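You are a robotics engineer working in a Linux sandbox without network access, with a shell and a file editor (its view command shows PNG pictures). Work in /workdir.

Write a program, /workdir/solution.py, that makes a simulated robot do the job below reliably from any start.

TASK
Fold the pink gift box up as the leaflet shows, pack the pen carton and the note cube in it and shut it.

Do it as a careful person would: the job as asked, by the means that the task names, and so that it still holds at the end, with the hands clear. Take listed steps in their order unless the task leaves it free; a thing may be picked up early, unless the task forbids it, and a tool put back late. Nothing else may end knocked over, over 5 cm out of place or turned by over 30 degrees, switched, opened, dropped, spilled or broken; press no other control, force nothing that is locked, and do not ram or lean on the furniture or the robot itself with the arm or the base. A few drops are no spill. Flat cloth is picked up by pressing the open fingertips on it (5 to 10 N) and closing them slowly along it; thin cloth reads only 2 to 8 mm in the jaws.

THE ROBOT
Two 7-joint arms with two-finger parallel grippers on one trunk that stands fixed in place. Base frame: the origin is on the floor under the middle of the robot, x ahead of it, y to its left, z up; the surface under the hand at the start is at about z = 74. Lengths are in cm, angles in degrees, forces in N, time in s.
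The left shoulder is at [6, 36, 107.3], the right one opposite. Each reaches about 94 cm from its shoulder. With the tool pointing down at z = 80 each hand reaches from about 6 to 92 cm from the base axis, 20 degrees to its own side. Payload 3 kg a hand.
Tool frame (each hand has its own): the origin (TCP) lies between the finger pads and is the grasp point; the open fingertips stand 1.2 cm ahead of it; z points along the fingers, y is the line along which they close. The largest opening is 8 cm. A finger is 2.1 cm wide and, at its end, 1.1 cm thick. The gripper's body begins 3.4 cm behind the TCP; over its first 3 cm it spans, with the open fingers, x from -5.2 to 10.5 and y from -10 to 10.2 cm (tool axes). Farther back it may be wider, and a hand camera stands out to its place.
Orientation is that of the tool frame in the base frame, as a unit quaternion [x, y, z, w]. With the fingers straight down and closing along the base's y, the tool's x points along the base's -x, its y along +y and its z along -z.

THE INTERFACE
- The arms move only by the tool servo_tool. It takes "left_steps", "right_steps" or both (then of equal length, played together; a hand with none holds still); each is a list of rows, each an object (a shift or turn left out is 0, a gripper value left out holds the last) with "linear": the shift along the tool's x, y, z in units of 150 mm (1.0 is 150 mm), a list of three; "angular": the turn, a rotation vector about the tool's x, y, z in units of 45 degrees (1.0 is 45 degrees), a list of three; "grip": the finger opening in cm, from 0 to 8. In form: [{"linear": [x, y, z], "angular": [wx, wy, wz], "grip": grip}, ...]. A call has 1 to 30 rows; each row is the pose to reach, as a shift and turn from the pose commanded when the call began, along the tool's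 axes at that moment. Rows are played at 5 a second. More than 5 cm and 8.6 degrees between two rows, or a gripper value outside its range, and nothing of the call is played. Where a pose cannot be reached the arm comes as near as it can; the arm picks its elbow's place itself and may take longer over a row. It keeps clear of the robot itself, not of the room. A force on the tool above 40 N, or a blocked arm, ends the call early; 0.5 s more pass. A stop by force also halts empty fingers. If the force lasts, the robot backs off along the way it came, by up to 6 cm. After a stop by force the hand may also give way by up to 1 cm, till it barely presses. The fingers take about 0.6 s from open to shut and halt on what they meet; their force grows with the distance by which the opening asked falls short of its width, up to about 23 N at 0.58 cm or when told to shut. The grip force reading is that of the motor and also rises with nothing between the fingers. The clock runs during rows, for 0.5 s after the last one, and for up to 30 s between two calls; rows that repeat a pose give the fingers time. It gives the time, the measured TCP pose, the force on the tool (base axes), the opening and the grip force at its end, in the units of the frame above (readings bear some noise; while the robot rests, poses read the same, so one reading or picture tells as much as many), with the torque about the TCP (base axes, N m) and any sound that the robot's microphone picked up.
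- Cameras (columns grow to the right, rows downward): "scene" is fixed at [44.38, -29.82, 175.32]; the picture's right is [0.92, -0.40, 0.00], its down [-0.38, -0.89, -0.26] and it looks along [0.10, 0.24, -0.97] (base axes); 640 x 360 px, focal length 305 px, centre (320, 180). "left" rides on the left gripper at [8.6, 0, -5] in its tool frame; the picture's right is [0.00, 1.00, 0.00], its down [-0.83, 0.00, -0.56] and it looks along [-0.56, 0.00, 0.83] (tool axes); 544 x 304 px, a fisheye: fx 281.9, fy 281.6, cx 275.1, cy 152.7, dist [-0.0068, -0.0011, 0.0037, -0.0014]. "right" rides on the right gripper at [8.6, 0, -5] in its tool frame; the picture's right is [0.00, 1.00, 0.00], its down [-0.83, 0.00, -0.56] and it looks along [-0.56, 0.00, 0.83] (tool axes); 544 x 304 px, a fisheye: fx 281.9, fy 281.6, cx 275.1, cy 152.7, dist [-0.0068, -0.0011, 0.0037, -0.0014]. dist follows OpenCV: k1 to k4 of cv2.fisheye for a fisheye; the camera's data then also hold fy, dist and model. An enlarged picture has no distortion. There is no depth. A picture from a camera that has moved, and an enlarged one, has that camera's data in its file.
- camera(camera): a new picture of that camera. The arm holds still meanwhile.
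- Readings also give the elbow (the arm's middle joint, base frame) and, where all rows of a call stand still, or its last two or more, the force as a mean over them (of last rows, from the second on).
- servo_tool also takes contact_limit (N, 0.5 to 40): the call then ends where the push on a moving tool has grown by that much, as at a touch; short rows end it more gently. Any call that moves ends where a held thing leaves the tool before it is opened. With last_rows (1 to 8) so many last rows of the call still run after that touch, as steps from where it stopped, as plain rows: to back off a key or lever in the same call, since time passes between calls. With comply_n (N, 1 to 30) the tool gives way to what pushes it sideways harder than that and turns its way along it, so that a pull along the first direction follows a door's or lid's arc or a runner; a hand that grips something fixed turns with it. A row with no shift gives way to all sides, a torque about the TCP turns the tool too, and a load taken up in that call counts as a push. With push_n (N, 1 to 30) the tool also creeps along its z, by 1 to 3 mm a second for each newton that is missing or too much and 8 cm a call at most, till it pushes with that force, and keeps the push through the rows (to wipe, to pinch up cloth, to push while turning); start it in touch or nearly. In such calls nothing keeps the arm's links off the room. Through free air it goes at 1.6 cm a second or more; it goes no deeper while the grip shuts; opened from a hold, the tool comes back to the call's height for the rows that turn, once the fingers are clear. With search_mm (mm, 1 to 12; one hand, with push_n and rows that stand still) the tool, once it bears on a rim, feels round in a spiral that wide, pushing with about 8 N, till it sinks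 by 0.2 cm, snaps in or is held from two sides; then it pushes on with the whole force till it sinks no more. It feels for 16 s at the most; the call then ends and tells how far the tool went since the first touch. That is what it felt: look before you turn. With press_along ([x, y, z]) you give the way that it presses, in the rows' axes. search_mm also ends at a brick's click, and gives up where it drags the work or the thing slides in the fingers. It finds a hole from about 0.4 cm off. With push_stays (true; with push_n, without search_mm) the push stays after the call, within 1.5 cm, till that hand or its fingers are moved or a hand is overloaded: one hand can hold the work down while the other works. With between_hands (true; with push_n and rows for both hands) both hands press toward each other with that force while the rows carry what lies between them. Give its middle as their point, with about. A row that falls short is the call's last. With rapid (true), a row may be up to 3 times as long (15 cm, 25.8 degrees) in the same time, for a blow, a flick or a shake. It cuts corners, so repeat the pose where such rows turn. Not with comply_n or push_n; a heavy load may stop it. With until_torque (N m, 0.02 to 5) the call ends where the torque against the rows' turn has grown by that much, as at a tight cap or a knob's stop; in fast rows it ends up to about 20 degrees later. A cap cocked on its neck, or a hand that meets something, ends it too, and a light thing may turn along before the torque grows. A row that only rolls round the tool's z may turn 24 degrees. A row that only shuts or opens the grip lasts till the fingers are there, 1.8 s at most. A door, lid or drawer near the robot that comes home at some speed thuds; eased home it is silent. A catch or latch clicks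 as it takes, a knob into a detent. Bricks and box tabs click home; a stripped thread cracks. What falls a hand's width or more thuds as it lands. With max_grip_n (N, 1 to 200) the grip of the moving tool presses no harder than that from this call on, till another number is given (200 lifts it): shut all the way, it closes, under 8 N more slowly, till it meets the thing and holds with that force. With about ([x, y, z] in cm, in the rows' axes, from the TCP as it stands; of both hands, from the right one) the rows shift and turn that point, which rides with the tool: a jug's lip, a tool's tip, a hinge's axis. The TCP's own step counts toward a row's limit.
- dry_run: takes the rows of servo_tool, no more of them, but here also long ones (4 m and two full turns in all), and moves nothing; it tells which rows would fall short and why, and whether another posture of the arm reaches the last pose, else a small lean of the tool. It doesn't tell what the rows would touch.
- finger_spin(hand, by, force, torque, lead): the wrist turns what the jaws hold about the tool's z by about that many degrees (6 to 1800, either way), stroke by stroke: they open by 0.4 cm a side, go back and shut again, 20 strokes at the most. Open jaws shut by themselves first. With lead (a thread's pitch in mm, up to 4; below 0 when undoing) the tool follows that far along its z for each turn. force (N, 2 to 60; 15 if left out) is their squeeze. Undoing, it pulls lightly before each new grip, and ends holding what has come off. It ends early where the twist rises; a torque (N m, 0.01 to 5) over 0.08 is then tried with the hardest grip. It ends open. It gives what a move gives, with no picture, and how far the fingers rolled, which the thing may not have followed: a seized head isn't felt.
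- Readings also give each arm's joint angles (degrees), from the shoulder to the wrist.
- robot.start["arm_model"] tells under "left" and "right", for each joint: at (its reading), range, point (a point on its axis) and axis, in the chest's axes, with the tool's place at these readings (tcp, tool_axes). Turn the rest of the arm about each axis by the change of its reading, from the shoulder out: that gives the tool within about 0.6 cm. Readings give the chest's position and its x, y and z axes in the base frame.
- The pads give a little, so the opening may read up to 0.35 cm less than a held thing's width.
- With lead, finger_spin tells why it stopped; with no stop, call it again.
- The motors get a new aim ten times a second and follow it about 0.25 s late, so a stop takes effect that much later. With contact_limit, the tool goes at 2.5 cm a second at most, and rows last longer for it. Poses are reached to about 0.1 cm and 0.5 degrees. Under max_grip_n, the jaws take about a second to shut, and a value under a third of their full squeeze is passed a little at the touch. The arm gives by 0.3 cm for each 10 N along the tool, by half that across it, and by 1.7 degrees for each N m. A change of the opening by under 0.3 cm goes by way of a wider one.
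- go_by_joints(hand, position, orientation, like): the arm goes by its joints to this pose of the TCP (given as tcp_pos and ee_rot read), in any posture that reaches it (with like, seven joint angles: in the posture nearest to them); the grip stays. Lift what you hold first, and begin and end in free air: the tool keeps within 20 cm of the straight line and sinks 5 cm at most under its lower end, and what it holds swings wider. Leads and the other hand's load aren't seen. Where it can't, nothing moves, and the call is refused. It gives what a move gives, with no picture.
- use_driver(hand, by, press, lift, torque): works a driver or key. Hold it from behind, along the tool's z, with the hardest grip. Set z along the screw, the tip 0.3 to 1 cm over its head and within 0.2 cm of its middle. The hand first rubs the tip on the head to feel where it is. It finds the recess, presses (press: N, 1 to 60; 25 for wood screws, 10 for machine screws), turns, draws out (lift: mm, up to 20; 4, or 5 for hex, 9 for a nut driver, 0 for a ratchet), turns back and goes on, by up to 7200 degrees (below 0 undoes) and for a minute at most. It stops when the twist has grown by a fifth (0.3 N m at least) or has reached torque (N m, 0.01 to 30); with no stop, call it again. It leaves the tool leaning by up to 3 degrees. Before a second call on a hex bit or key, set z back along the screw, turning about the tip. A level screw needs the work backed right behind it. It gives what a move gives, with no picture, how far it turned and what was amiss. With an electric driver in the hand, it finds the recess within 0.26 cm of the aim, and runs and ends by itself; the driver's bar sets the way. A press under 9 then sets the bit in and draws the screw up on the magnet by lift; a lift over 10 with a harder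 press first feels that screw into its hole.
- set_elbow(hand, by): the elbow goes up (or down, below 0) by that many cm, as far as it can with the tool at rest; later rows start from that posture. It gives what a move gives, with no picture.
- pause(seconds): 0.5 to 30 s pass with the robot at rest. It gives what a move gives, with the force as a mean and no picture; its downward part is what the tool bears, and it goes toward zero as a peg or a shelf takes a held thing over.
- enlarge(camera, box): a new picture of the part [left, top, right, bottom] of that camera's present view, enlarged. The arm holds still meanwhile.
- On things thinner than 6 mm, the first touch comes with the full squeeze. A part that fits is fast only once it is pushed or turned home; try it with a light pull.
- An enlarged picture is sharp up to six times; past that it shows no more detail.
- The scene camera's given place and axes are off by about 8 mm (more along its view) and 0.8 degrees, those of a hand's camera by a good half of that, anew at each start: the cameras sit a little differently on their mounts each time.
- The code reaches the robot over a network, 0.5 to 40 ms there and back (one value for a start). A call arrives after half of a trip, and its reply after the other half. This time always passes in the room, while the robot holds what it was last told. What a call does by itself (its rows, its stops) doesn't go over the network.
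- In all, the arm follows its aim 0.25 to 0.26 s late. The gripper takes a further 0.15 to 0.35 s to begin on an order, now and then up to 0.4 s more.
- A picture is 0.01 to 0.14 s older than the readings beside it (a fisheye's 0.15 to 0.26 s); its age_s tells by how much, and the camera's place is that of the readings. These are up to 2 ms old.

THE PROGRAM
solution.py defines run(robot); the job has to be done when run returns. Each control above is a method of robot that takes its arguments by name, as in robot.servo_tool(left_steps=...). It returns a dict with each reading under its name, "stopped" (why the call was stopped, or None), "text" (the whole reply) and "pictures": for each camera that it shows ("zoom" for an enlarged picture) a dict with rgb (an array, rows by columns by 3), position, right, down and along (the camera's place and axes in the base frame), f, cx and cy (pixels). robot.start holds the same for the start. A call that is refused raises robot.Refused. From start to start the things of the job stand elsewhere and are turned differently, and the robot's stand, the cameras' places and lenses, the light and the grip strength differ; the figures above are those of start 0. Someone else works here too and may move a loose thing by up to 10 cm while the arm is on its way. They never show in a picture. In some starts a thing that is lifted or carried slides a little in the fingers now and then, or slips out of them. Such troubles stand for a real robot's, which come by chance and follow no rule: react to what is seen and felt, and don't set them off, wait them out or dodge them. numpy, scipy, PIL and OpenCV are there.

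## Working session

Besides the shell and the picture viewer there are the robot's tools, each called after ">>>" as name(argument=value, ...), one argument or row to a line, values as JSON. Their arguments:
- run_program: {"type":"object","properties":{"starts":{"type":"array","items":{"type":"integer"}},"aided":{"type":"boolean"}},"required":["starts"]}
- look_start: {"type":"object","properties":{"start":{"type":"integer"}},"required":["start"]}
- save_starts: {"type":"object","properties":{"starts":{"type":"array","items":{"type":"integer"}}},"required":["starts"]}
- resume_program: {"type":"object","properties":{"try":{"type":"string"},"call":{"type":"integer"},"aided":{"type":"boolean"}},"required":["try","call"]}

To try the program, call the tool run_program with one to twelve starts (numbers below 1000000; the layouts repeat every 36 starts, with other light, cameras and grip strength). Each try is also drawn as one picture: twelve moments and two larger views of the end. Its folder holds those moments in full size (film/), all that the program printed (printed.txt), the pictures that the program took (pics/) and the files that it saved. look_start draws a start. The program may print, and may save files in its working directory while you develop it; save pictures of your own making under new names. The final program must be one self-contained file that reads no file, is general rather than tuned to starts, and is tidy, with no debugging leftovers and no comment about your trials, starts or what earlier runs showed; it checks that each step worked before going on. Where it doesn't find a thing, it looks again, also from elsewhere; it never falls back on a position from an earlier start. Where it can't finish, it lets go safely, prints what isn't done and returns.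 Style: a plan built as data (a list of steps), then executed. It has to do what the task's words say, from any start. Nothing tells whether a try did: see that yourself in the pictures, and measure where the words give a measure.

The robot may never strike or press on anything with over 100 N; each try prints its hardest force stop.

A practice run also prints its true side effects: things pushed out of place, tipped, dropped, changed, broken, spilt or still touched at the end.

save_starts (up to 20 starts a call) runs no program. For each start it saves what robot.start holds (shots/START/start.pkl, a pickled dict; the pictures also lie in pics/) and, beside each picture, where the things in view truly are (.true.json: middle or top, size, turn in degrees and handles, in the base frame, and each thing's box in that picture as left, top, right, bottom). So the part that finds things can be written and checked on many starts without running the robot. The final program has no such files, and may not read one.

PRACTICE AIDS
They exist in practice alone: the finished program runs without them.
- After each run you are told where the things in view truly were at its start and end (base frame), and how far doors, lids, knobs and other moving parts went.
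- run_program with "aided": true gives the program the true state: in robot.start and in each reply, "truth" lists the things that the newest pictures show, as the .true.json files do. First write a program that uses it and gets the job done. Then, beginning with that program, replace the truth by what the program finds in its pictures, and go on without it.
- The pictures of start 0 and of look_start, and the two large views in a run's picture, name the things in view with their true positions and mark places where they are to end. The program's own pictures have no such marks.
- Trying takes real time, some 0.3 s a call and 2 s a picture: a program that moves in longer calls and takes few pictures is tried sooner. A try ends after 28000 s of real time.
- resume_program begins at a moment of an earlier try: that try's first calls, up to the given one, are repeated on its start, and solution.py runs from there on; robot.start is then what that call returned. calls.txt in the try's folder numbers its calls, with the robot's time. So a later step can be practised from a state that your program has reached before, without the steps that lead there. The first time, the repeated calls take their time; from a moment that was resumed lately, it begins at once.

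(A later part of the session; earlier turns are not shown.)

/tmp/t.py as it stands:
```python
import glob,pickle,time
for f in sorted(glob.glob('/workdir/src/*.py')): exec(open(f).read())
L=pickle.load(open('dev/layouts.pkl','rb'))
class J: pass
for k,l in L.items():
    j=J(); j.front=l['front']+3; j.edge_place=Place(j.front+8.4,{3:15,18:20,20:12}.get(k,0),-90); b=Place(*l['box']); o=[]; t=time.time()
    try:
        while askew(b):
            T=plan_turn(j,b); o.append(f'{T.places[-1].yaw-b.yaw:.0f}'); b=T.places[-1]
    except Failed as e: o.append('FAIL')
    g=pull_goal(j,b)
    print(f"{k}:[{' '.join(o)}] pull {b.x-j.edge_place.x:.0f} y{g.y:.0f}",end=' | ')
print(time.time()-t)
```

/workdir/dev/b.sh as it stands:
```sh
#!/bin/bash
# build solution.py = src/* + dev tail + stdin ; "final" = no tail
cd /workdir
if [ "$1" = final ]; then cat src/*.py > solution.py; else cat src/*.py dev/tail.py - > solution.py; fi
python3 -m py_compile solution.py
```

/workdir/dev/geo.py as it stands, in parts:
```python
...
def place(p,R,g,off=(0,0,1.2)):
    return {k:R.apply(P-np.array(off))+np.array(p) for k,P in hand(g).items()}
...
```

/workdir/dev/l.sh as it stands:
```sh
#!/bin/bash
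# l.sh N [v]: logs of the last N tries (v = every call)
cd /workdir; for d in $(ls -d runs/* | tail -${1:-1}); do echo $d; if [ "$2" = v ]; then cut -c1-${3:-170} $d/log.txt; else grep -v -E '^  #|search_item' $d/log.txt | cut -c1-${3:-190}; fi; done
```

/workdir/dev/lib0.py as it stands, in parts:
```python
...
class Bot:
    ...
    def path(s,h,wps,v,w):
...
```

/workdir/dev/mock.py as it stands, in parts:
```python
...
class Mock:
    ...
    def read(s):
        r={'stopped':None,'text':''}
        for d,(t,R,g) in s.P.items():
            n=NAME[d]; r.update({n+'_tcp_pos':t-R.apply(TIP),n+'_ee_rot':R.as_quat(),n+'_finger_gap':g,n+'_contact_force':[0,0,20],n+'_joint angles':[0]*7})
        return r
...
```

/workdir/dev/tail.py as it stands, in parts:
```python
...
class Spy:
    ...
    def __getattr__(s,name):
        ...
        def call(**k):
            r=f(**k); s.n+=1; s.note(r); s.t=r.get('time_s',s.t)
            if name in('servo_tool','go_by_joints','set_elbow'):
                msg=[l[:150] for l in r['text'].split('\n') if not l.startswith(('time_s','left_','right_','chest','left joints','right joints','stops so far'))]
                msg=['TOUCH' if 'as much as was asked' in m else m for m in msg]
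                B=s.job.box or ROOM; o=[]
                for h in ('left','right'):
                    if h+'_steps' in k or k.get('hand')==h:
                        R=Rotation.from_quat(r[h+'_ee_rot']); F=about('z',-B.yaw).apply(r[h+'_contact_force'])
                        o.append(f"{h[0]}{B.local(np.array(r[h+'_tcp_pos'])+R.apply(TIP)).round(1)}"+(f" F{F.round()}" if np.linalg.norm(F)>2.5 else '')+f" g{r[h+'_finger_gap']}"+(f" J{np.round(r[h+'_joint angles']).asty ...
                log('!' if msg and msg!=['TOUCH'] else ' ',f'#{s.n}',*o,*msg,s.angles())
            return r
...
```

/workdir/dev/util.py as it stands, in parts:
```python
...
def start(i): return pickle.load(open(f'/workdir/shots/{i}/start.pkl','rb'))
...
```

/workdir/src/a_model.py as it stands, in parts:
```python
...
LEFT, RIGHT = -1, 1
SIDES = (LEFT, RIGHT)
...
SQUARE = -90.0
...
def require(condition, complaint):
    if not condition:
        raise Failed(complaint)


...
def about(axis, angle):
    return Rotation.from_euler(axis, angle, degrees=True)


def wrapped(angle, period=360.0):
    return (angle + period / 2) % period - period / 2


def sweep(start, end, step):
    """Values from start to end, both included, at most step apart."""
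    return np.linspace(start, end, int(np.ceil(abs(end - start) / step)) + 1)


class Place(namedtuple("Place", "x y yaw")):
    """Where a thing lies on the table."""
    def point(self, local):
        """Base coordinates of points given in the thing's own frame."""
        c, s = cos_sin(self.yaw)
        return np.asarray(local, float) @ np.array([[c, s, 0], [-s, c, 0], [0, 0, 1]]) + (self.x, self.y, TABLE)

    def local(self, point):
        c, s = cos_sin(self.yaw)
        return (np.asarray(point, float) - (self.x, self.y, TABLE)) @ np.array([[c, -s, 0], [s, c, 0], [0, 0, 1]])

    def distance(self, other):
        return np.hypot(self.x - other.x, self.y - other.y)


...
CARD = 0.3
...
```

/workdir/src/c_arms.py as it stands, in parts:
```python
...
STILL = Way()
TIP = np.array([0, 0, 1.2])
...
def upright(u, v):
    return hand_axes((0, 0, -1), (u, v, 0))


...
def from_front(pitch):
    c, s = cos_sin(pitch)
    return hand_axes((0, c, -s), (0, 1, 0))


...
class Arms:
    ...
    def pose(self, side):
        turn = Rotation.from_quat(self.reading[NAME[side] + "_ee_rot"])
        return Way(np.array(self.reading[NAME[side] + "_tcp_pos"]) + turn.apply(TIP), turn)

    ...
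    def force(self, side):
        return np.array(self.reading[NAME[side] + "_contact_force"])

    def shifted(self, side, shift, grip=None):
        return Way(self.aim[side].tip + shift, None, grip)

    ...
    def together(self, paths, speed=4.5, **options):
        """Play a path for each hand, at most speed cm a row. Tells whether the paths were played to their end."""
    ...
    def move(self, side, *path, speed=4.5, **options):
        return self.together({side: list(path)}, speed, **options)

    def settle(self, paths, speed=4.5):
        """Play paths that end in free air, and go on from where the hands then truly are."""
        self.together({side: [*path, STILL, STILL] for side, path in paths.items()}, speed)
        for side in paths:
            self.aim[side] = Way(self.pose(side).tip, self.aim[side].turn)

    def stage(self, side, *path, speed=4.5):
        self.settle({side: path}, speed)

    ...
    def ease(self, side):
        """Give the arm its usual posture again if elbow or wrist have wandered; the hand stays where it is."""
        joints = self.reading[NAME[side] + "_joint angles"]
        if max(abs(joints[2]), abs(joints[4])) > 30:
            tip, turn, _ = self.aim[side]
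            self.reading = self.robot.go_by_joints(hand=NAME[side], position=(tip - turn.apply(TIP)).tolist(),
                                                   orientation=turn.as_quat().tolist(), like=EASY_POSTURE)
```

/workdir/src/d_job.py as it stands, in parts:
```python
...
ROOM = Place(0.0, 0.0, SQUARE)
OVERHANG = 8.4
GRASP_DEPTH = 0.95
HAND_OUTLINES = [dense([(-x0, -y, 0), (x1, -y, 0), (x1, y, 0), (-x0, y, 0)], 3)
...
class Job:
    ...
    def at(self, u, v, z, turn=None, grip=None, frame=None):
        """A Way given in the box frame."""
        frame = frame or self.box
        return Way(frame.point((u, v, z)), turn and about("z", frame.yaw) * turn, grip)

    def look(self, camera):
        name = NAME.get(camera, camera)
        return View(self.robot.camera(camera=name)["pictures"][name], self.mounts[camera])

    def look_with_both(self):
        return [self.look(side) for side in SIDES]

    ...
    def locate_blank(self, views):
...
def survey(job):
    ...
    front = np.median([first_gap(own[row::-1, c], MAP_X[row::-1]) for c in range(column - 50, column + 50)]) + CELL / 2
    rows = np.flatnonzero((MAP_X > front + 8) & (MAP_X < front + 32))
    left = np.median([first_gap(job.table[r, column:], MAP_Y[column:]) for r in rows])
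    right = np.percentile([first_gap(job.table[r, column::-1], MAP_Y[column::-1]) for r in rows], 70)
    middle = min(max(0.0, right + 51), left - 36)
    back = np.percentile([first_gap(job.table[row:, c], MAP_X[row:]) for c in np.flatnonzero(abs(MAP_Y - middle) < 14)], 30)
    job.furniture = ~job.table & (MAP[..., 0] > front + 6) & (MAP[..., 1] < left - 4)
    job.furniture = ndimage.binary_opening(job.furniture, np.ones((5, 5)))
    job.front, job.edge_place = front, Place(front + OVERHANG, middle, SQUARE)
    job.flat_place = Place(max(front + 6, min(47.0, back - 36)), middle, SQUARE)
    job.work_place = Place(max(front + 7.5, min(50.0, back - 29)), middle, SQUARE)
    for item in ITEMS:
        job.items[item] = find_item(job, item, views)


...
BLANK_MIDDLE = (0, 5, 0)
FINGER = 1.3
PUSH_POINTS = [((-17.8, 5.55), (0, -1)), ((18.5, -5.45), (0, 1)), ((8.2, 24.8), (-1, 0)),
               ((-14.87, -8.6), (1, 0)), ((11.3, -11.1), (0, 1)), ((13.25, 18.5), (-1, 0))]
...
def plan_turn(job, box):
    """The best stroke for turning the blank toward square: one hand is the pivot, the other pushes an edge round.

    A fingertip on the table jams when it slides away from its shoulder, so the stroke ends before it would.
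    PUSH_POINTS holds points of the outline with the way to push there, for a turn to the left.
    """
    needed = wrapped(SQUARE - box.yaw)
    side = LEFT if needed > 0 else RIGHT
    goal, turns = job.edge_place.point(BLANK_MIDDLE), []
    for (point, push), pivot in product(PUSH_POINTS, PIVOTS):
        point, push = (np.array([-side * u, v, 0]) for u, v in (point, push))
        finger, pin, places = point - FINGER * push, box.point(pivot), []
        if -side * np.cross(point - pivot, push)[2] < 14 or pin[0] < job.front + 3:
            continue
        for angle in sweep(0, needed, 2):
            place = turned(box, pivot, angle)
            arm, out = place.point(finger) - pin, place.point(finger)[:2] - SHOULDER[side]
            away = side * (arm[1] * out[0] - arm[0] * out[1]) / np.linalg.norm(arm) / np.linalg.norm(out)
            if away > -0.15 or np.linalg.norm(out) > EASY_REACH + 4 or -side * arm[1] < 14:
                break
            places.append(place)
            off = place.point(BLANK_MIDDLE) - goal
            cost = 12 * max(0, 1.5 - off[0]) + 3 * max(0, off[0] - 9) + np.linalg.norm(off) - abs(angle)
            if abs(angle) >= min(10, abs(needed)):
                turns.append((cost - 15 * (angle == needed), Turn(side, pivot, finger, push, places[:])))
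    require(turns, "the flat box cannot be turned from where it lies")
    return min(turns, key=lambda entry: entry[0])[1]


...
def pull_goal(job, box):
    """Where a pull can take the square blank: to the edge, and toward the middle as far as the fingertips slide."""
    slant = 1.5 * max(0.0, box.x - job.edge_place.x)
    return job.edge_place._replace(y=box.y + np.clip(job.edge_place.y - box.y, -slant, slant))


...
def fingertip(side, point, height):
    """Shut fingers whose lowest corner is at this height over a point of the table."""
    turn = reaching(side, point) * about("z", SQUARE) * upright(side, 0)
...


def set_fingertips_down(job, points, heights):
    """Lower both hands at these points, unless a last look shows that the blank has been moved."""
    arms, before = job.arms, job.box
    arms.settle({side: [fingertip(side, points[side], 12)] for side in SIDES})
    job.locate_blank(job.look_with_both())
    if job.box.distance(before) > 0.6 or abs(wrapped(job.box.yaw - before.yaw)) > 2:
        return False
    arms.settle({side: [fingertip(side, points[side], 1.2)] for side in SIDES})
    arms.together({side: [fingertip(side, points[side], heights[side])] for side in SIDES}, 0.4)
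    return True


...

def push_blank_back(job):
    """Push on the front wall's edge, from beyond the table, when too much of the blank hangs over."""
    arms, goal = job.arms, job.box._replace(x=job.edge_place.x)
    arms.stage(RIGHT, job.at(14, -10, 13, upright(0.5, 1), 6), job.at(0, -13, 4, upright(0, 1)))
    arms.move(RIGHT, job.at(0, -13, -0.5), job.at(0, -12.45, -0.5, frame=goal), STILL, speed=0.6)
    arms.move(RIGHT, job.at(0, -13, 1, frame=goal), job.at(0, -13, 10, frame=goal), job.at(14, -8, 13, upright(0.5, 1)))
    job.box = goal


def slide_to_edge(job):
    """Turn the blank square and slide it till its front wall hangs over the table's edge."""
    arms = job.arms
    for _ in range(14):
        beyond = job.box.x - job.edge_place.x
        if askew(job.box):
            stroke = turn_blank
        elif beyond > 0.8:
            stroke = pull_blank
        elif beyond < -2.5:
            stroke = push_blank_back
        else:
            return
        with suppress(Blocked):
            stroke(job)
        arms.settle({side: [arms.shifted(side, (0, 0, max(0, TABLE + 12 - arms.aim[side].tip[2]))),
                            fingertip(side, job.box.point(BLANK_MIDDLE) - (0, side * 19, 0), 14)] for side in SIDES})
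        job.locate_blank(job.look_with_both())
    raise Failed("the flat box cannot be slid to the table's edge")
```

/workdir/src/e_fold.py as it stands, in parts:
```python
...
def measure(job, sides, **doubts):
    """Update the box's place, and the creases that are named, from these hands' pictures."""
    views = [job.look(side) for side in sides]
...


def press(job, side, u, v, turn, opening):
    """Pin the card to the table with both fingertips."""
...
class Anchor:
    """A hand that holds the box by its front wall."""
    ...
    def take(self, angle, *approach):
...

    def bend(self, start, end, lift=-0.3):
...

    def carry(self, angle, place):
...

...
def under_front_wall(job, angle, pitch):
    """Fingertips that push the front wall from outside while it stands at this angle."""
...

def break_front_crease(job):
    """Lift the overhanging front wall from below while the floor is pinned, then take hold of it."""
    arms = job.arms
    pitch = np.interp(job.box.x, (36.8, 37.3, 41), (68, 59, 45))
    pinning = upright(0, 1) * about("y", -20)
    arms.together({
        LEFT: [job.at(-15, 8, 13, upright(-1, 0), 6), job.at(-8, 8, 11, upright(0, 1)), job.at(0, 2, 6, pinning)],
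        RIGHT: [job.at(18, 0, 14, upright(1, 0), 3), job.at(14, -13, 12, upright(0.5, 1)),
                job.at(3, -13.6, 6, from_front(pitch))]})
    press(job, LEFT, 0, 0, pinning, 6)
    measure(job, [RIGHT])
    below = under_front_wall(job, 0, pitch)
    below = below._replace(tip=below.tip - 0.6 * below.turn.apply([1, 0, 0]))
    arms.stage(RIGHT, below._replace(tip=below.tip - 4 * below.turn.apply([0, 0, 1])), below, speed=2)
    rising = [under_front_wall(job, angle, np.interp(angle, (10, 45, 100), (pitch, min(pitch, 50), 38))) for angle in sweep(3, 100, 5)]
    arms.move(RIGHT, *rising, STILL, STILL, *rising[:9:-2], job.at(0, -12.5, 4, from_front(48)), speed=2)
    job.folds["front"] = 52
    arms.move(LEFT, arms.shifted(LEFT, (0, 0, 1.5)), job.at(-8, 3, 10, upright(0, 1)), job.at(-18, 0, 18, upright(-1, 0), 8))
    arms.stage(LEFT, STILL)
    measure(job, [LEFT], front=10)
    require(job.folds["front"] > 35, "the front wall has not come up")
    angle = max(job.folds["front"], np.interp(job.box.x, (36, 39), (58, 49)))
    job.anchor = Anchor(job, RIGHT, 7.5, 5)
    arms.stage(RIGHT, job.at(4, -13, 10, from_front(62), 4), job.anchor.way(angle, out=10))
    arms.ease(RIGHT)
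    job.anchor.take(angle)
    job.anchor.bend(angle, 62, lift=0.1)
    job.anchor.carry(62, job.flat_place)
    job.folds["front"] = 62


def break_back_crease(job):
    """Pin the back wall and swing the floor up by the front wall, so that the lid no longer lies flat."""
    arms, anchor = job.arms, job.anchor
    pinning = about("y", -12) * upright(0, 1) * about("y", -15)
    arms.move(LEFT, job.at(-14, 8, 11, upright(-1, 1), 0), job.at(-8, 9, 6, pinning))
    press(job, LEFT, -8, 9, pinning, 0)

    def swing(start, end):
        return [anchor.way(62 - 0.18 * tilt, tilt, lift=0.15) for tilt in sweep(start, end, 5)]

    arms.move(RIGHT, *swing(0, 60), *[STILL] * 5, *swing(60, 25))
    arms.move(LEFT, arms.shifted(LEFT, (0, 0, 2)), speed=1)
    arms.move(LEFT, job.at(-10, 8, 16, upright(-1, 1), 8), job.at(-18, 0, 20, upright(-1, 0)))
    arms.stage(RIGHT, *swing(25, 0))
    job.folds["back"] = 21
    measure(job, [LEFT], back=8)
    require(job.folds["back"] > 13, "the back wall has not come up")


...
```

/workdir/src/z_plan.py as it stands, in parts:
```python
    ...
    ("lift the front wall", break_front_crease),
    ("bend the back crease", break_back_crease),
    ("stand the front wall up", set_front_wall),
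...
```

>>> run_program(
  starts=[26,30],
  aided=true,
)

```text
start 26: the program ran to its end; ended at 90 s after 49 calls; force stops 0; side effects: desk set left front ear is still touched; desk set back is still touched; picture: runs/058_start26/film.png
truly, at the start (base frame, cm): pink gift box middle [59.4, 6.9, 74.1], turned 140.0 degrees; pen carton middle [58.6, 30.9, 74.8], turned -163.0 degrees; pink gift box inside top [59.1, 6.6, 74.3], turned 140.0 degrees; note cube middle [59.0, -22.6, 75.2], turned 39.0 degrees; pink gift box right front ear middle [55.6, 21.2, 74.1], turned to -0.0 degrees (shut 90.0, open 0.0); pink gift box left lid wing middle [56.5, -13.2, 74.1], turned to 0.0 degrees (shut 90.0, open 0.0); pink gift box right inner wall middle [45.1, 18.9, 74.1], turned to 0.0 degrees (shut 90.0, open 0.0); pink gift box right wall top middle [47.4, 17.0, 74.1], turned to 0.0 degrees (shut 90.0, open 0.0); pink gift box right outer wall middle [49.7, 15.0, 74.1], turned to -0.0 degrees (shut 90.0, open 0.0); pink gift box lid middle [48.4, -6.2, 74.1], turned to -0.0 degrees (shut 90.0, open 0.0); pink gift box left back ear middle [63.2, -7.4, 74.1], turned to 0.0 degrees (shut 90.0, open 0.0); pink gift box tuck flap middle [43.2, -12.5, 74.1], turned to -0.0 degrees (shut 90.0, open 0.0); pink gift box back wall middle [53.8, 0.3, 74.1], turned to -0.0 degrees (shut 90.0, open 0.0); pink gift box front wall middle [64.9, 13.5, 74.1], turned to 0.0 degrees (shut 90.0, open 0.0); pink gift box left outer wall middle [69.1, -1.2, 74.1], turned to -0.0 degrees (shut 90.0, open 0.0); pink gift box left wall top middle [71.4, -3.2, 74.1], turned to 0.0 degrees (shut 90.0, open 0.0)
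truly, at the end (base frame, cm): pink gift box middle [50.6, -8.3, 74.2], turned -114.0 degrees; pen carton middle [58.1, 38.5, 74.8], turned 180.0 degrees; pink gift box inside top [50.9, -8.4, 74.3], turned -114.0 degrees; note cube middle [67.1, -31.5, 75.2], turned -9.0 degrees; pink gift box left front ear middle [47.8, 6.3, 74.2], turned to 0.1 degrees (shut 90.0, open 0.0); pink gift box left back ear middle [63.3, -0.8, 74.2], turned to 0.1 degrees (shut 90.0, open 0.0); pink gift box back wall middle [58.5, -11.9, 74.1], turned to 0.0 degrees (shut 90.0, open 0.0); pink gift box left wall top middle [57.1, 6.0, 74.2], turned to -0.0 degrees (shut 90.0, open 0.0); pink gift box left inner wall middle [58.3, 8.8, 74.2], turned to -0.0 degrees (shut 90.0, open 0.0); pink gift box left lid wing middle [70.7, -5.7, 74.2], turned to 0.1 degrees (shut 90.0, open 0.0); pink gift box left outer wall middle [55.8, 3.2, 74.2], turned to 0.0 degrees (shut 90.0, open 0.0); pink gift box lid middle [66.2, -15.4, 74.2], turned to 0.0 degrees (shut 90.0, open 0.0); pink gift box front wall middle [42.7, -4.7, 74.2], turned to -0.0 degrees (shut 90.0, open 0.0); pink gift box tuck flap middle [73.6, -18.7, 74.2], turned to -0.0 degrees (shut 90.0, open 0.0); pink gift box right back ear middle [53.3, -22.8, 74.2], turned to 0.0 degrees (shut 90.0, open 0.0); pink gift box right lid wing middle [61.9, -25.2, 74.2], turned to 0.1 degrees (shut 90.0, open 0.0)
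truly, parts that move: pink gift box right front ear turns from 90 (shut) to 0 (open) degrees: -0 at the start, -0 to -0 on the way, 0 at the end; pink gift box left lid wing turns from 90 (shut) to 0 (open) degrees: 0 at the start, 0 to 0.1 on the way, 0.1 at the end; pink gift box right inner wall turns from 90 (shut) to 0 (open) degrees: 0 at the start, 0 to 0 on the way, -0 at the end; pink gift box right wall top turns from 90 (shut) to 0 (open) degrees: 0 at the start, 0 to 0 on the way, -0 at the end; pink gift box right outer wall turns from 90 (shut) to 0 (open) degrees: -0 at the start, -0 to -0 on the way, 0 at the end; pink gift box lid turns from 90 (shut) to 0 (open) degrees: -0 at the start, -0 to 0.1 on the way, 0 at the end; pink gift box left back ear turns from 90 (shut) to 0 (open) degrees: 0 at the start, 0 to 0.1 on the way, 0.1 at the end; pink gift box tuck flap turns from 90 (shut) to 0 (open) degrees: -0 at the start, -0 to -0 on the way, -0 at the end
FAILED slide the flat box to the table's edge a pose is out of the arm's reach

start 30: the program ran to its end; ended at 106 s after 73 calls; force stops 3, the hardest at 40 N; side effects: desk set is still touched; picture: runs/058_start30/film.png
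truly, at the start (base frame, cm): pink gift box middle [39.9, 9.7, 74.1], turned -99.0 degrees; pen carton middle [51.0, 39.9, 74.8], turned 87.0 degrees; pink gift box inside top [40.3, 9.6, 74.3], turned -99.0 degrees; note cube middle [50.2, -28.3, 75.2], turned -79.0 degrees; pink gift box left inner wall middle [42.7, 28.2, 74.1], turned to 0.0 degrees (shut 90.0, open 0.0); pink gift box left wall top middle [42.2, 25.2, 74.1], turned to 0.0 degrees (shut 90.0, open 0.0); pink gift box right lid wing middle [55.4, -3.5, 74.1], turned to 0.0 degrees (shut 90.0, open 0.0); pink gift box left back ear middle [50.1, 20.4, 74.1], turned to 0.0 degrees (shut 90.0, open 0.0); pink gift box left outer wall middle [41.8, 22.2, 74.1], turned to -0.0 degrees (shut 90.0, open 0.0); pink gift box right back ear middle [46.5, -3.5, 74.1], turned to 0.0 degrees (shut 90.0, open 0.0); pink gift box left lid wing middle [58.6, 17.7, 74.1], turned to 0.0 degrees (shut 90.0, open 0.0); pink gift box left front ear middle [33.3, 22.9, 74.1], turned to -0.0 degrees (shut 90.0, open 0.0); pink gift box right inner wall middle [37.1, -8.8, 74.1], turned to 0.0 degrees (shut 90.0, open 0.0); pink gift box right wall top middle [37.6, -5.8, 74.1], turned to 0.0 degrees (shut 90.0, open 0.0); pink gift box right outer wall middle [38.0, -2.8, 74.1], turned to -0.0 degrees (shut 90.0, open 0.0); pink gift box lid middle [56.9, 7.1, 74.1], turned to -0.0 degrees (shut 90.0, open 0.0)
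truly, at the end (base frame, cm): pink gift box middle [36.2, 7.1, 74.1], turned -90.0 degrees; pen carton middle [50.4, 44.5, 74.8], turned 0.0 degrees; pink gift box inside top [36.6, 7.1, 74.3], turned -90.0 degrees; note cube middle [50.2, -33.0, 75.2], turned -90.0 degrees; pink gift box front wall middle [27.6, 7.0, 74.2], turned to 1.1 degrees (shut 90.0, open 0.0); pink gift box back wall middle [44.9, 7.1, 74.1], turned to 0.0 degrees (shut 90.0, open 0.0); pink gift box left outer wall middle [36.2, 19.7, 74.2], turned to 0.1 degrees (shut 90.0, open 0.0); pink gift box right front ear middle [27.7, -5.0, 74.2], turned to 0.1 degrees (shut 90.0, open 0.0); pink gift box right outer wall middle [36.3, -5.5, 74.2], turned to 0.2 degrees (shut 90.0, open 0.0); pink gift box left front ear middle [27.7, 19.1, 74.2], turned to 0.0 degrees (shut 90.0, open 0.0); pink gift box left back ear middle [44.7, 19.2, 74.2], turned to 0.0 degrees (shut 90.0, open 0.0); pink gift box right back ear middle [44.8, -5.0, 74.2], turned to 0.2 degrees (shut 90.0, open 0.0); pink gift box left wall top middle [36.2, 22.8, 74.2], turned to 0.0 degrees (shut 90.0, open 0.0); pink gift box right wall top middle [36.3, -8.6, 74.2], turned to -0.0 degrees (shut 90.0, open 0.0); pink gift box lid middle [53.4, 7.1, 74.2], turned to -0.0 degrees (shut 90.0, open 0.0); pink gift box left inner wall middle [36.2, 25.8, 74.2], turned to 0.1 degrees (shut 90.0, open 0.0)
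truly, parts that move: pink gift box left inner wall turns from 90 (shut) to 0 (open) degrees: 0 at the start, 0 to 0.1 on the way, 0.1 at the end; pink gift box left wall top turns from 90 (shut) to 0 (open) degrees: 0 at the start, -0.1 to 0 on the way, 0 at the end; pink gift box right lid wing turns from 90 (shut) to 0 (open) degrees: 0 at the start, 0 to 0.1 on the way, 0.1 at the end; pink gift box left back ear turns from 90 (shut) to 0 (open) degrees: 0 at the start, 0 to 0 on the way, 0 at the end; pink gift box left outer wall turns from 90 (shut) to 0 (open) degrees: -0 at the start, -0 to 0.1 on the way, 0.1 at the end; pink gift box right back ear turns from 90 (shut) to 0 (open) degrees: 0 at the start, 0 to 0.2 on the way, 0.2 at the end; pink gift box left lid wing turns from 90 (shut) to 0 (open) degrees: 0 at the start, 0 to 0 on the way, 0 at the end; pink gift box left front ear turns from 90 (shut) to 0 (open) degrees: -0 at the start, -0 to -0 on the way, 0 at the end
FAILED lift the front wall the hand was blocked
```

```bash
cd /workdir; dev/l.sh 2 | grep -v -E 'fit_item|calibrate|places|== [012] '
```

```text
runs/058_start26
== 3 slide the flat box to the table's edge after call 32 t=51.6 box(59.4, 6.9, 140.0, 0) 
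    fit_box [ 59.3   6.9 139.7] err [-0.1  0.  -0.3] share 0.86 {}
    fit_box [ 56.9   4.9 184.5] err [-0.1 -0.2 19.5] share 0.11 {}
    fit_box [ 57.    5.  164.5] err [-0.  -0.1 -0.5] share 0.89 {}
    fit_box [ 57.    5.1 164.6] err [-0.  -0.  -0.4] share 0.86 {}
! #49 l[-17.2  -7.9   0. ] F[-3.  1.  2.] g0.0 J[  1  34  24 131 -39  22 -31] left hand out of reach, approached as far as the arm can: row 14 (row 14: the arm would meet the other arm; shor
FAILED 3 slide the flat box to the table's edge Failed("a pose is out of the arm's reach") 
runs/058_start30
== 3 slide the flat box to the table's edge after call 32 t=54.8 box(39.9, 9.7, -99.0, 0) 
    fit_box [ 39.9   9.7 -98.7] err [-0.   0.   0.3] share 0.80 {}
    fit_box [ 38.6   8.  -90.3] err [-0.   0.  -0.3] share 0.84 {}
    fit_box [ 38.5   8.  -90.3] err [-0.1 -0.  -0.3] share 0.83 {}
! #46 l[-17.5   8.1   0. ] g0.01 J[  2  24   8 148 -23   8 -58] r[17.3  8.1  0. ] g0.01 J[ 27  29   4 137  -9  15 -49] stopped in row 4 (left hand): the force on the tool passed its limit at
    fit_box [ 38.6   8.  -90.3] err [-0.   0.  -0.3] share 0.86 {}
    fit_box [ 38.6   8.1 -90.5] err [-0.   0.1 -0.5] share 0.81 {}
! #55 l[-19.3   9.9   0. ] g0.01 J[  0  24   9 149 -26   8 -56] r[15.8 10.1  0. ] g0.01 J[ 26  28   5 138 -11  14 -49] stopped in row 3 (left hand): the force on the tool passed its limit at
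    fit_box [ 38.6   8.  -90.4] err [-0.   0.  -0.4] share 0.86 {}
    fit_box [ 38.6   8.1 -90.4] err [-0.   0.1 -0.4] share 0.83 {}
    fit_box [ 36.    7.1 -89.9] err [-0.   0.   0.1] share 0.85 {}
== 4 lift the front wall after call 67 t=93.4 box(36.0, 7.1, -90.0, 0) 
    fit_box [ 35.9   7.  -90.2] err [-0.1 -0.1 -0.2] share 0.74 {}
! #73 r[  0.  -11.9  -1. ] g2.98 J[ 96  32 -27 139 -55   9 -53] stopped in row 4 (left hand): the force on the tool passed its limit at 40 N (the readings are from after the stop); the comma
FAILED 4 lift the front wall Blocked('the hand was blocked') 
```

```bash
cd /workdir; sed -n '/== 3/,$p' runs/058_start26/log.txt | grep '#' | cut -c1-150;  sed -n '/== 3/,$p' runs/058_start30/log.txt | grep '#' | tail -8| cut -c1-150; python3 - <<'E'
import pickle
S=pickle.load(open('/workdir/shots/0/start.pkl','rb')); print(S['arm_model']['left']['range'])
import cv2,numpy as np,glob
a=[cv2.resize(cv2.imread(sorted(glob.glob(f'/workdir/runs/058_start{k}/film/*'))[-1]),(640,360)) for k in (26,30)]
cv2.imwrite('/tmp/m.png',np.hstack(a))
E
```

```text
  #33 l[ 11.5 -13.7  11.8] g0.0 r[-3.3  3.9 12.1] g0.0 
  #36 l[ 10.9 -13.4   1.4] g0.0 r[-3.6  4.   1.2] g0.0 
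  #37 l[ 11.3 -13.5  -0. ] F[1. 3. 4.] g0.0 r[-3.7  4.   0.3] F[-1.  1.  3.] g0.0 
  #38 l[  6.3 -16.1   0. ] F[2. 0. 4.] g0.0 TOUCH box(57.0, 5.1, 165.0, 0) 
  #39 l[ -2.4 -13.9  13.8] g0.0 r[ 2.3 24.1 14. ] g0.0 
  #43 l[-17.4  -8.8  12. ] g0.0 r[-6.6  8.4 12. ] g0.0 
  #46 l[-17.3  -8.5   1.1] g0.0 r[-7.2  8.6  1.4] g0.0 
  #47 l[-17.2  -8.4  -0. ] g0.0 r[-7.1  8.6  0.3] F[2. 2. 5.] g0.0 
  #48 l[-23.3  -1.8   0. ] g0.0 box(50.2, -3.1, -140.0, 0) 
! #49 l[-17.2  -7.9   0. ] F[-3.  1.  2.] g0.0 J[  1  34  24 131 -39  22 -31] left hand out of reach, approached as far as the arm can: row 14 (row 14
  #63 l[-17.5   8.1   0. ] F[ 0. -1.  3.] g0.02 r[17.4  8.3  0. ] g0.01 
  #64 l[-17.6   6.9  -0. ] F[-4.  4.  6.] g0.01 r[17.3  6.7  0. ] F[-1.  3.  3.] g0.01 box(36.3, 7.3, -90.0, 0) 
  #65 l[-19.   5.  14.] g0.01 r[19.   5.1 14.1] g0.01 box(36.0, 7.1, -90.0, 0) 
  #68 l[0.1 2.  5.8] g5.94 r[  2.8 -13.5   6.1] g2.98 
  #69 l[-0.   0.1  1.5] g5.94 
  #70 l[-0.   0.   0.6] F[-6. -7. 20.] g5.94 
  #72 r[ -0.1 -12.5  -1.8] g2.98 
! #73 r[  0.  -11.9  -1. ] g2.98 J[ 96  32 -27 139 -55   9 -53] stopped in row 4 (left hand): the force on the tool passed its limit at 40 N (the read
[[-164.0, 164.0], [-99.0, 99.0], [-164.0, 164.0], [6.0, 174.0], [-164.0, 164.0], [-33.0, 179.0], [-209.0, 119.0]]
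```

View /tmp/m.png

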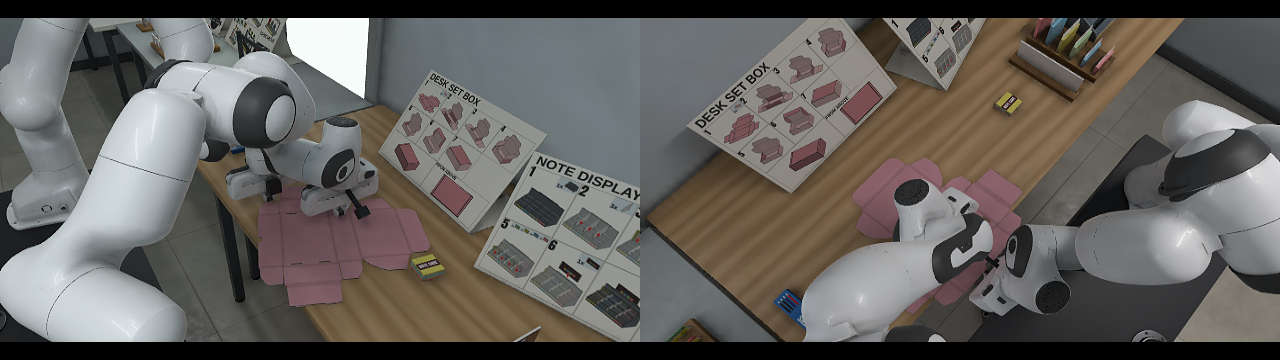

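```bash
cd /workdir; python3 - <<'E'
p='/workdir/src/d_job.py'; s=open(p).read()
i=s.index("def set_fingertips_down"); j=s.index("def push_blank_back")
s=s[:i]+'''def set_fingertips_down(job, points):
    """Lower both hands till they hover at these points, unless a last look shows that the blank has been moved."""
    arms, before = job.arms, job.box
    arms.settle({side: [fingertip(side, points[side], 12)] for side in SIDES})
    for side in SIDES:
        arms.ease(side)
    job.locate_blank(job.look_with_both())
    if job.box.distance(before) > 0.6 or abs(wrapped(job.box.yaw - before.yaw)) > 2:
        return False
    arms.settle({side: [fingertip(side, points[side], 1.2)] for side in SIDES})
    arms.settle({side: [fingertip(side, points[side], 0.55)] for side in SIDES}, 0.3)
    return True


def skim(job, paths):
    """Lead fingertips through these points, clear of the table but below the card's top, trimming their height often."""
    arms, count = job.arms, len(next(iter(paths.values())))
    cuts = [0, 1, 2, *range(4, count, 4), count]
    for first, last in zip(cuts, cuts[1:]):
        ways = {side: [fingertip(side, point, SKIM) for point in path[first:last]] for side, path in paths.items()}
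        if not arms.together(ways, 0.45, contact_limit=15):
            return
        for side in paths:
            high = arms.pose(side).tip[2] - arms.aim[side].tip[2]
            if high > 0.08 and arms.force(side)[2] > 3:
                return
            arms.aim[side].tip[2] += 0.8 * high


def line(start, end, step=0.8):
    return np.linspace(start, end, max(3, len(sweep(0, np.linalg.norm(np.subtract(end, start)), step))))


def turn_blank(job):
    side, pivot, finger, push, places = plan_turn(job, job.box)
    start, pin = job.box.point(finger - 1.4 * push), job.box.point(pivot)
    if set_fingertips_down(job, {side: start, -side: pin}):
        job.arms.move(-side, fingertip(-side, pin, CARD - 0.2), speed=0.2)
        job.box = places[-1]
        skim(job, {side: [*line(start, places[0].point(finger)), *(place.point(finger) for place in places[1:])]})


def pull_blank(job):
    """Draw the blank forward with a fingertip behind each side flap, which also squares it."""
    goal = pull_goal(job, job.box)
    x = max(job.box.point((side * 17.5, 8.2, 0))[0] for side in SIDES)
    y = job.box.point((0, x - job.box.x, 0))[1]
    starts = {side: (x, y - side * 17.5) for side in SIDES}
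    if set_fingertips_down(job, starts):
        job.box = goal
        paths = [line(starts[side], goal.point((side * 17.5, 6.65, 0))[:2]) for side in SIDES]
        count = max(map(len, paths))
        skim(job, {side: np.linspace(path[0], path[-1], count) for side, path in zip(SIDES, paths)})


'''+s[j:]
s=s.replace("FINGER = 1.3\n","FINGER, SKIM = 1.3, 0.13\n")
s=s.replace('''    A fingertip on the table jams when it slides away from its shoulder, so the stroke ends before it would.
''','''    A fingertip that grazes the table jams when it moves away from its shoulder, so the stroke ends before it would.
''')
s=s.replace("-side * arm[1] < 14:","-side * arm[1] < 17:")
s=s.replace("cost = 12 * max(0, 1.5 - off[0]) + 3 * max(0, off[0] - 9) + np.linalg.norm(off) - abs(angle)",
 "cost = 12 * max(0, 1.5 - off[0]) + 8 * max(0, off[0] - 9, abs(off[1]) - leeway) + np.linalg.norm(off) - abs(angle)")
s=s.replace("    goal, turns = job.edge_place.point(BLANK_MIDDLE), []\n","    goal, turns = job.edge_place.point(BLANK_MIDDLE), []\n    leeway = max(2.0, abs(box.point(BLANK_MIDDLE)[1] - goal[1]))\n")
s=s.replace("job.front, job.edge_place = front, Place(front + OVERHANG, middle, SQUARE)","job.front, job.edge_place = front, Place(np.clip(38.5, front + 8.4, front + 9.6), middle, SQUARE)").replace("OVERHANG = 8.4\n","")
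s=s.replace("elif beyond > 0.8:","elif job.box.x > min(job.edge_place.x + 0.8, job.front + 10):")
s=s.replace("        beyond = job.box.x - job.edge_place.x\n","").replace("elif beyond < -2.5:","elif job.box.x < min(job.edge_place.x - 0.6, max(job.front + 6, 37)):")
s=s.replace("    slant = 1.5 *","    slant = 2 *")
open(p,'w').write(s)
p='/workdir/src/e_fold.py'; s=open(p).read()
i=s.index("def break_front_crease"); j=s.index("def break_back_crease")
s=s[:i]+'''def break_front_crease(job):
    """Lift the overhanging front wall from below while the floor is pinned.

    Near the robot's body the lifting hand has to be steeper.
    """
    arms, side = job.arms, LEFT if job.box.y > 3 else RIGHT
    pitch = np.interp(job.box.x, (35.5, 37.3, 40.5), (62, 57, 45))
    pinning = upright(0, 1) * about("y", -20)
    arms.settle({
        -side: [job.at(-side * 15, 8, 13, upright(-side, 0), 6), job.at(-side * 8, 8, 11, upright(0, 1)), job.at(0, 2, 6, pinning)],
        side: [job.at(side * 18, 0, 14, upright(side, 0), 3), job.at(side * 14, -13, 12, upright(side * 0.5, 1)),
               job.at(side * 3, -14, 4, from_front(pitch))]})
    press(job, -side, 0, 0.5, pinning, 6)
    measure(job, [side])
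    below = under_front_wall(job, 0, pitch)
    below = below._replace(tip=below.tip - 0.5 * below.turn.apply([1, 0, 0]))
    arms.stage(side, below._replace(tip=below.tip - 4 * below.turn.apply([0, 0, 1])), below, speed=2)
    rising = [under_front_wall(job, angle, np.interp(angle, (0, 30, 100), (pitch, 45, 35))) for angle in sweep(3, 100, 5)]
    for k in range(0, 8, 2): arms.move(side, *rising[k:k+2]); job.look("scene")  #DEV
    arms.move(side, *rising[8:], STILL, STILL, *rising[:9:-2], job.at(0, -13, 4, from_front(48)), speed=2)
    arms.together({
        -side: [arms.shifted(-side, (0, 0, 1.5)), job.at(-side * 8, 3, 10, upright(0, 1)), job.at(-side * 18, 0, 18, upright(-side, 0), 8)],
        side: [job.at(side * 3, -14, 8), job.at(side * 14, -13, 14, upright(side * 0.5, 1)), job.at(side * 18, 0, 18, upright(side, 0), 8)]})
    arms.settle({side: [] for side in SIDES})
    job.folds["front"] = 48
    measure(job, SIDES, front=10)
    require(job.folds["front"] > 35, "the front wall has not come up")


def carry_blank_in(job):
    """Take the raised front wall and carry the blank onto the table."""
    angle = max(job.folds["front"], np.interp(job.box.x, (36, 39), (58, 50)))
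    job.anchor = anchor = Anchor(job, RIGHT, 7.5, 5)
    job.arms.ease(RIGHT)
    anchor.take(angle, job.at(12, -10, 14, grip=4))
    anchor.bend(angle, 62, lift=0.1)
    anchor.carry(62, job.flat_place)
    job.folds["front"] = 62


'''+s[j:]
open(p,'w').write(s)
p='/workdir/src/z_plan.py'; s=open(p).read()
s=s.replace('''    ("bend the back crease"''','''    ("carry the box onto the table", carry_blank_in),
    ("bend the back crease"''')
open(p,'w').write(s)
p='/workdir/dev/tail.py'; s=open(p).read()
s=s.replace('''o.append(f"{h[0]}{B.local(np.array(r[h+'_tcp_pos'])+R.apply(TIP)).round(1)}"+''','''q=B.local(np.array(r[h+'_tcp_pos'])+R.apply(TIP)); o.append(f"{h[0]}({q[0]:.1f},{q[1]:.1f},{q[2]:.{2 if abs(q[2])<.7 else 1}f})"+''')
open(p,'w').write(s)
E
python3 /tmp/t.py | tr '|' '\n' | grep -E ' [0-9-]+ |FAIL' | grep -E '\[[0-9-]+ |FAIL' | tr '\n' '|'; echo "def run(robot): dev(robot)" | dev/b.sh
```

```text
 3:[60 34] pull -2 y13 | 4:[69 24] pull 1 y0 | 17:[14 10 82] pull -6 y-8 | 26:[38 12 76] pull -1 y-5 |
```

>>> run_program(
  starts=[30],
  aided=true,
)

```text
start 30: the program ran to its end; ended at 85 s after 58 calls; force stops 0; side effects: none; picture: runs/059_start30/film.png
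truly, at the start (base frame, cm): pink gift box middle [39.9, 9.7, 74.1], turned -99.0 degrees; pen carton middle [51.0, 39.9, 74.8], turned 87.0 degrees; pink gift box inside top [40.3, 9.6, 74.3], turned -99.0 degrees; note cube middle [50.2, -28.3, 75.2], turned -79.0 degrees; pink gift box left inner wall middle [42.7, 28.2, 74.1], turned to 0.0 degrees (shut 90.0, open 0.0); pink gift box left wall top middle [42.2, 25.2, 74.1], turned to 0.0 degrees (shut 90.0, open 0.0); pink gift box right lid wing middle [55.4, -3.5, 74.1], turned to 0.0 degrees (shut 90.0, open 0.0); pink gift box left back ear middle [50.1, 20.4, 74.1], turned to 0.0 degrees (shut 90.0, open 0.0); pink gift box left outer wall middle [41.8, 22.2, 74.1], turned to -0.0 degrees (shut 90.0, open 0.0); pink gift box right back ear middle [46.5, -3.5, 74.1], turned to 0.0 degrees (shut 90.0, open 0.0); pink gift box left lid wing middle [58.6, 17.7, 74.1], turned to 0.0 degrees (shut 90.0, open 0.0); pink gift box left front ear middle [33.3, 22.9, 74.1], turned to -0.0 degrees (shut 90.0, open 0.0); pink gift box right inner wall middle [37.1, -8.8, 74.1], turned to 0.0 degrees (shut 90.0, open 0.0); pink gift box right wall top middle [37.6, -5.8, 74.1], turned to 0.0 degrees (shut 90.0, open 0.0); pink gift box right outer wall middle [38.0, -2.8, 74.1], turned to -0.0 degrees (shut 90.0, open 0.0); pink gift box lid middle [56.9, 7.1, 74.1], turned to -0.0 degrees (shut 90.0, open 0.0)
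truly, at the end (base frame, cm): pink gift box middle [37.3, 7.2, 74.2], turned -90.0 degrees; pen carton middle [50.5, 44.5, 74.8], turned 0.0 degrees; pink gift box inside top [37.7, 7.2, 74.3], turned -90.0 degrees; note cube middle [50.3, -33.0, 75.2], turned -90.0 degrees; pink gift box right back ear middle [45.9, -4.9, 74.2], turned to 0.1 degrees (shut 90.0, open 0.0); pink gift box left front ear middle [28.7, 19.2, 74.2], turned to 0.0 degrees (shut 90.0, open 0.0); pink gift box right outer wall middle [37.3, -5.4, 74.2], turned to 0.0 degrees (shut 90.0, open 0.0); pink gift box right wall top middle [37.3, -8.5, 74.2], turned to -0.0 degrees (shut 90.0, open 0.0); pink gift box right lid wing middle [54.6, -3.5, 74.2], turned to 0.1 degrees (shut 90.0, open 0.0); pink gift box left wall top middle [37.3, 22.9, 74.2], turned to -0.0 degrees (shut 90.0, open 0.0); pink gift box left outer wall middle [37.3, 19.8, 74.2], turned to 0.0 degrees (shut 90.0, open 0.0); pink gift box left inner wall middle [37.2, 25.9, 74.2], turned to 0.1 degrees (shut 90.0, open 0.0); pink gift box right inner wall middle [37.3, -11.5, 74.2], turned to 0.0 degrees (shut 90.0, open 0.0); pink gift box back wall middle [46.0, 7.2, 74.2], turned to 0.0 degrees (shut 90.0, open 0.0); pink gift box lid middle [54.4, 7.2, 74.2], turned to -0.0 degrees (shut 90.0, open 0.0); pink gift box front wall middle [28.7, 7.1, 74.1], turned to -0.0 degrees (shut 90.0, open 0.0)
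truly, parts that move: pink gift box left inner wall turns from 90 (shut) to 0 (open) degrees: 0 at the start, 0 to 0.1 on the way, 0.1 at the end; pink gift box left wall top turns from 90 (shut) to 0 (open) degrees: 0 at the start, -0.1 to 0 on the way, -0 at the end; pink gift box right lid wing turns from 90 (shut) to 0 (open) degrees: 0 at the start, 0 to 0.1 on the way, 0.1 at the end; pink gift box left back ear turns from 90 (shut) to 0 (open) degrees: 0 at the start, 0 to 0 on the way, 0 at the end; pink gift box left outer wall turns from 90 (shut) to 0 (open) degrees: -0 at the start, -0 to 0.1 on the way, 0 at the end; pink gift box right back ear turns from 90 (shut) to 0 (open) degrees: 0 at the start, 0 to 0.1 on the way, 0.1 at the end; pink gift box left lid wing turns from 90 (shut) to 0 (open) degrees: 0 at the start, 0 to 0.1 on the way, 0.1 at the end; pink gift box left front ear turns from 90 (shut) to 0 (open) degrees: -0 at the start, -0 to -0 on the way, 0 at the end
FAILED lift the front wall a pose is out of the arm's reach
```

```bash
cd /workdir; f=$(ls -d runs/* | tail -1)/log.txt; sed -n '/== 3/,/== 5/p' $f | cut -c1-130; sed -n '/== 5/,$p' $f | grep -v '^  #' | cut -c1-200
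```

```text
== 3 slide the flat box to the table's edge after call 32 t=53.9 box(39.9, 9.7, -99.0, 0) 
  #33 l(-18.0,8.3,11.8) g0.01 r(3.6,13.6,12.0) g0.01 
    fit_box [ 39.9   9.7 -98.6] err [-0.   0.   0.4] share 0.84 {}
  #36 l(-17.8,8.1,1.3) g0.01 r(3.8,14.0,1.3) g0.01 
  #37 l(-17.7,8.4,0.50) g0.01 r(3.3,14.2,0.50) g0.01 
  #38 r(3.4,14.0,0.30) F[-1.  1.  3.] g0.01 
  #39 l(-18.4,11.5,0.13) g0.01 
  #40 l(-18.5,10.8,0.13) g0.01 
  #41 l(-18.4,9.5,0.16) g0.01 box(39.7, 9.5, -98.0, 0) 
  #42 l(-17.8,6.9,0.11) g0.01 box(39.2, 7.9, -91.0, 0) 
  #43 l(-18.9,5.2,14.1) g0.01 r(19.0,5.2,14.0) g0.01 
    fit_box [ 39.1   7.8 -90.9] err [-0.   0.   0.1] share 0.85 {}
  #46 l(-17.8,8.1,11.8) g0.01 r(17.4,8.7,12.0) g0.01 
    fit_box [ 39.1   7.8 -91. ] err [-0.  0.  0.] share 0.87 {}
  #49 l(-17.3,8.3,1.4) g0.01 r(17.5,8.7,1.2) g0.01 
  #50 l(-17.5,8.1,0.48) g0.01 r(17.6,8.8,0.52) g0.01 
  #51 l(-19.1,10.3,0.17) g0.01 r(15.7,10.2,0.10) g0.01 
  #52 l(-18.8,9.4,0.09) g0.01 r(16.1,9.5,0.09) g0.01 
  #53 l(-18.1,8.0,0.13) g0.01 r(16.8,8.1,0.08) g0.01 box(38.8, 7.6, -90.0, 0) 
  #54 l(-17.5,6.6,0.12) g0.01 r(17.5,6.6,0.11) g0.01 box(37.4, 7.2, -90.0, 0) 
  #55 l(-18.8,5.2,14.0) g0.01 r(19.0,5.0,13.9) g0.01 
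    fit_box [ 37.2   7.1 -89.9] err [-0.1 -0.1  0.1] share 0.83 {}
== 4 lift the front wall after call 57 t=81.7 box(37.3, 7.2, -90.0, 0) 
! #58 l(-15.1,-9.4,12.5) g3.01 J[ -24  -98   89  174   90   98 -153] r(11.2,8.0,12.1) g6.02 J[ 18  13  20 136  -8  32 -94] left ha
FAILED 4 lift the front wall Failed("a pose is out of the arm's reach") 
```

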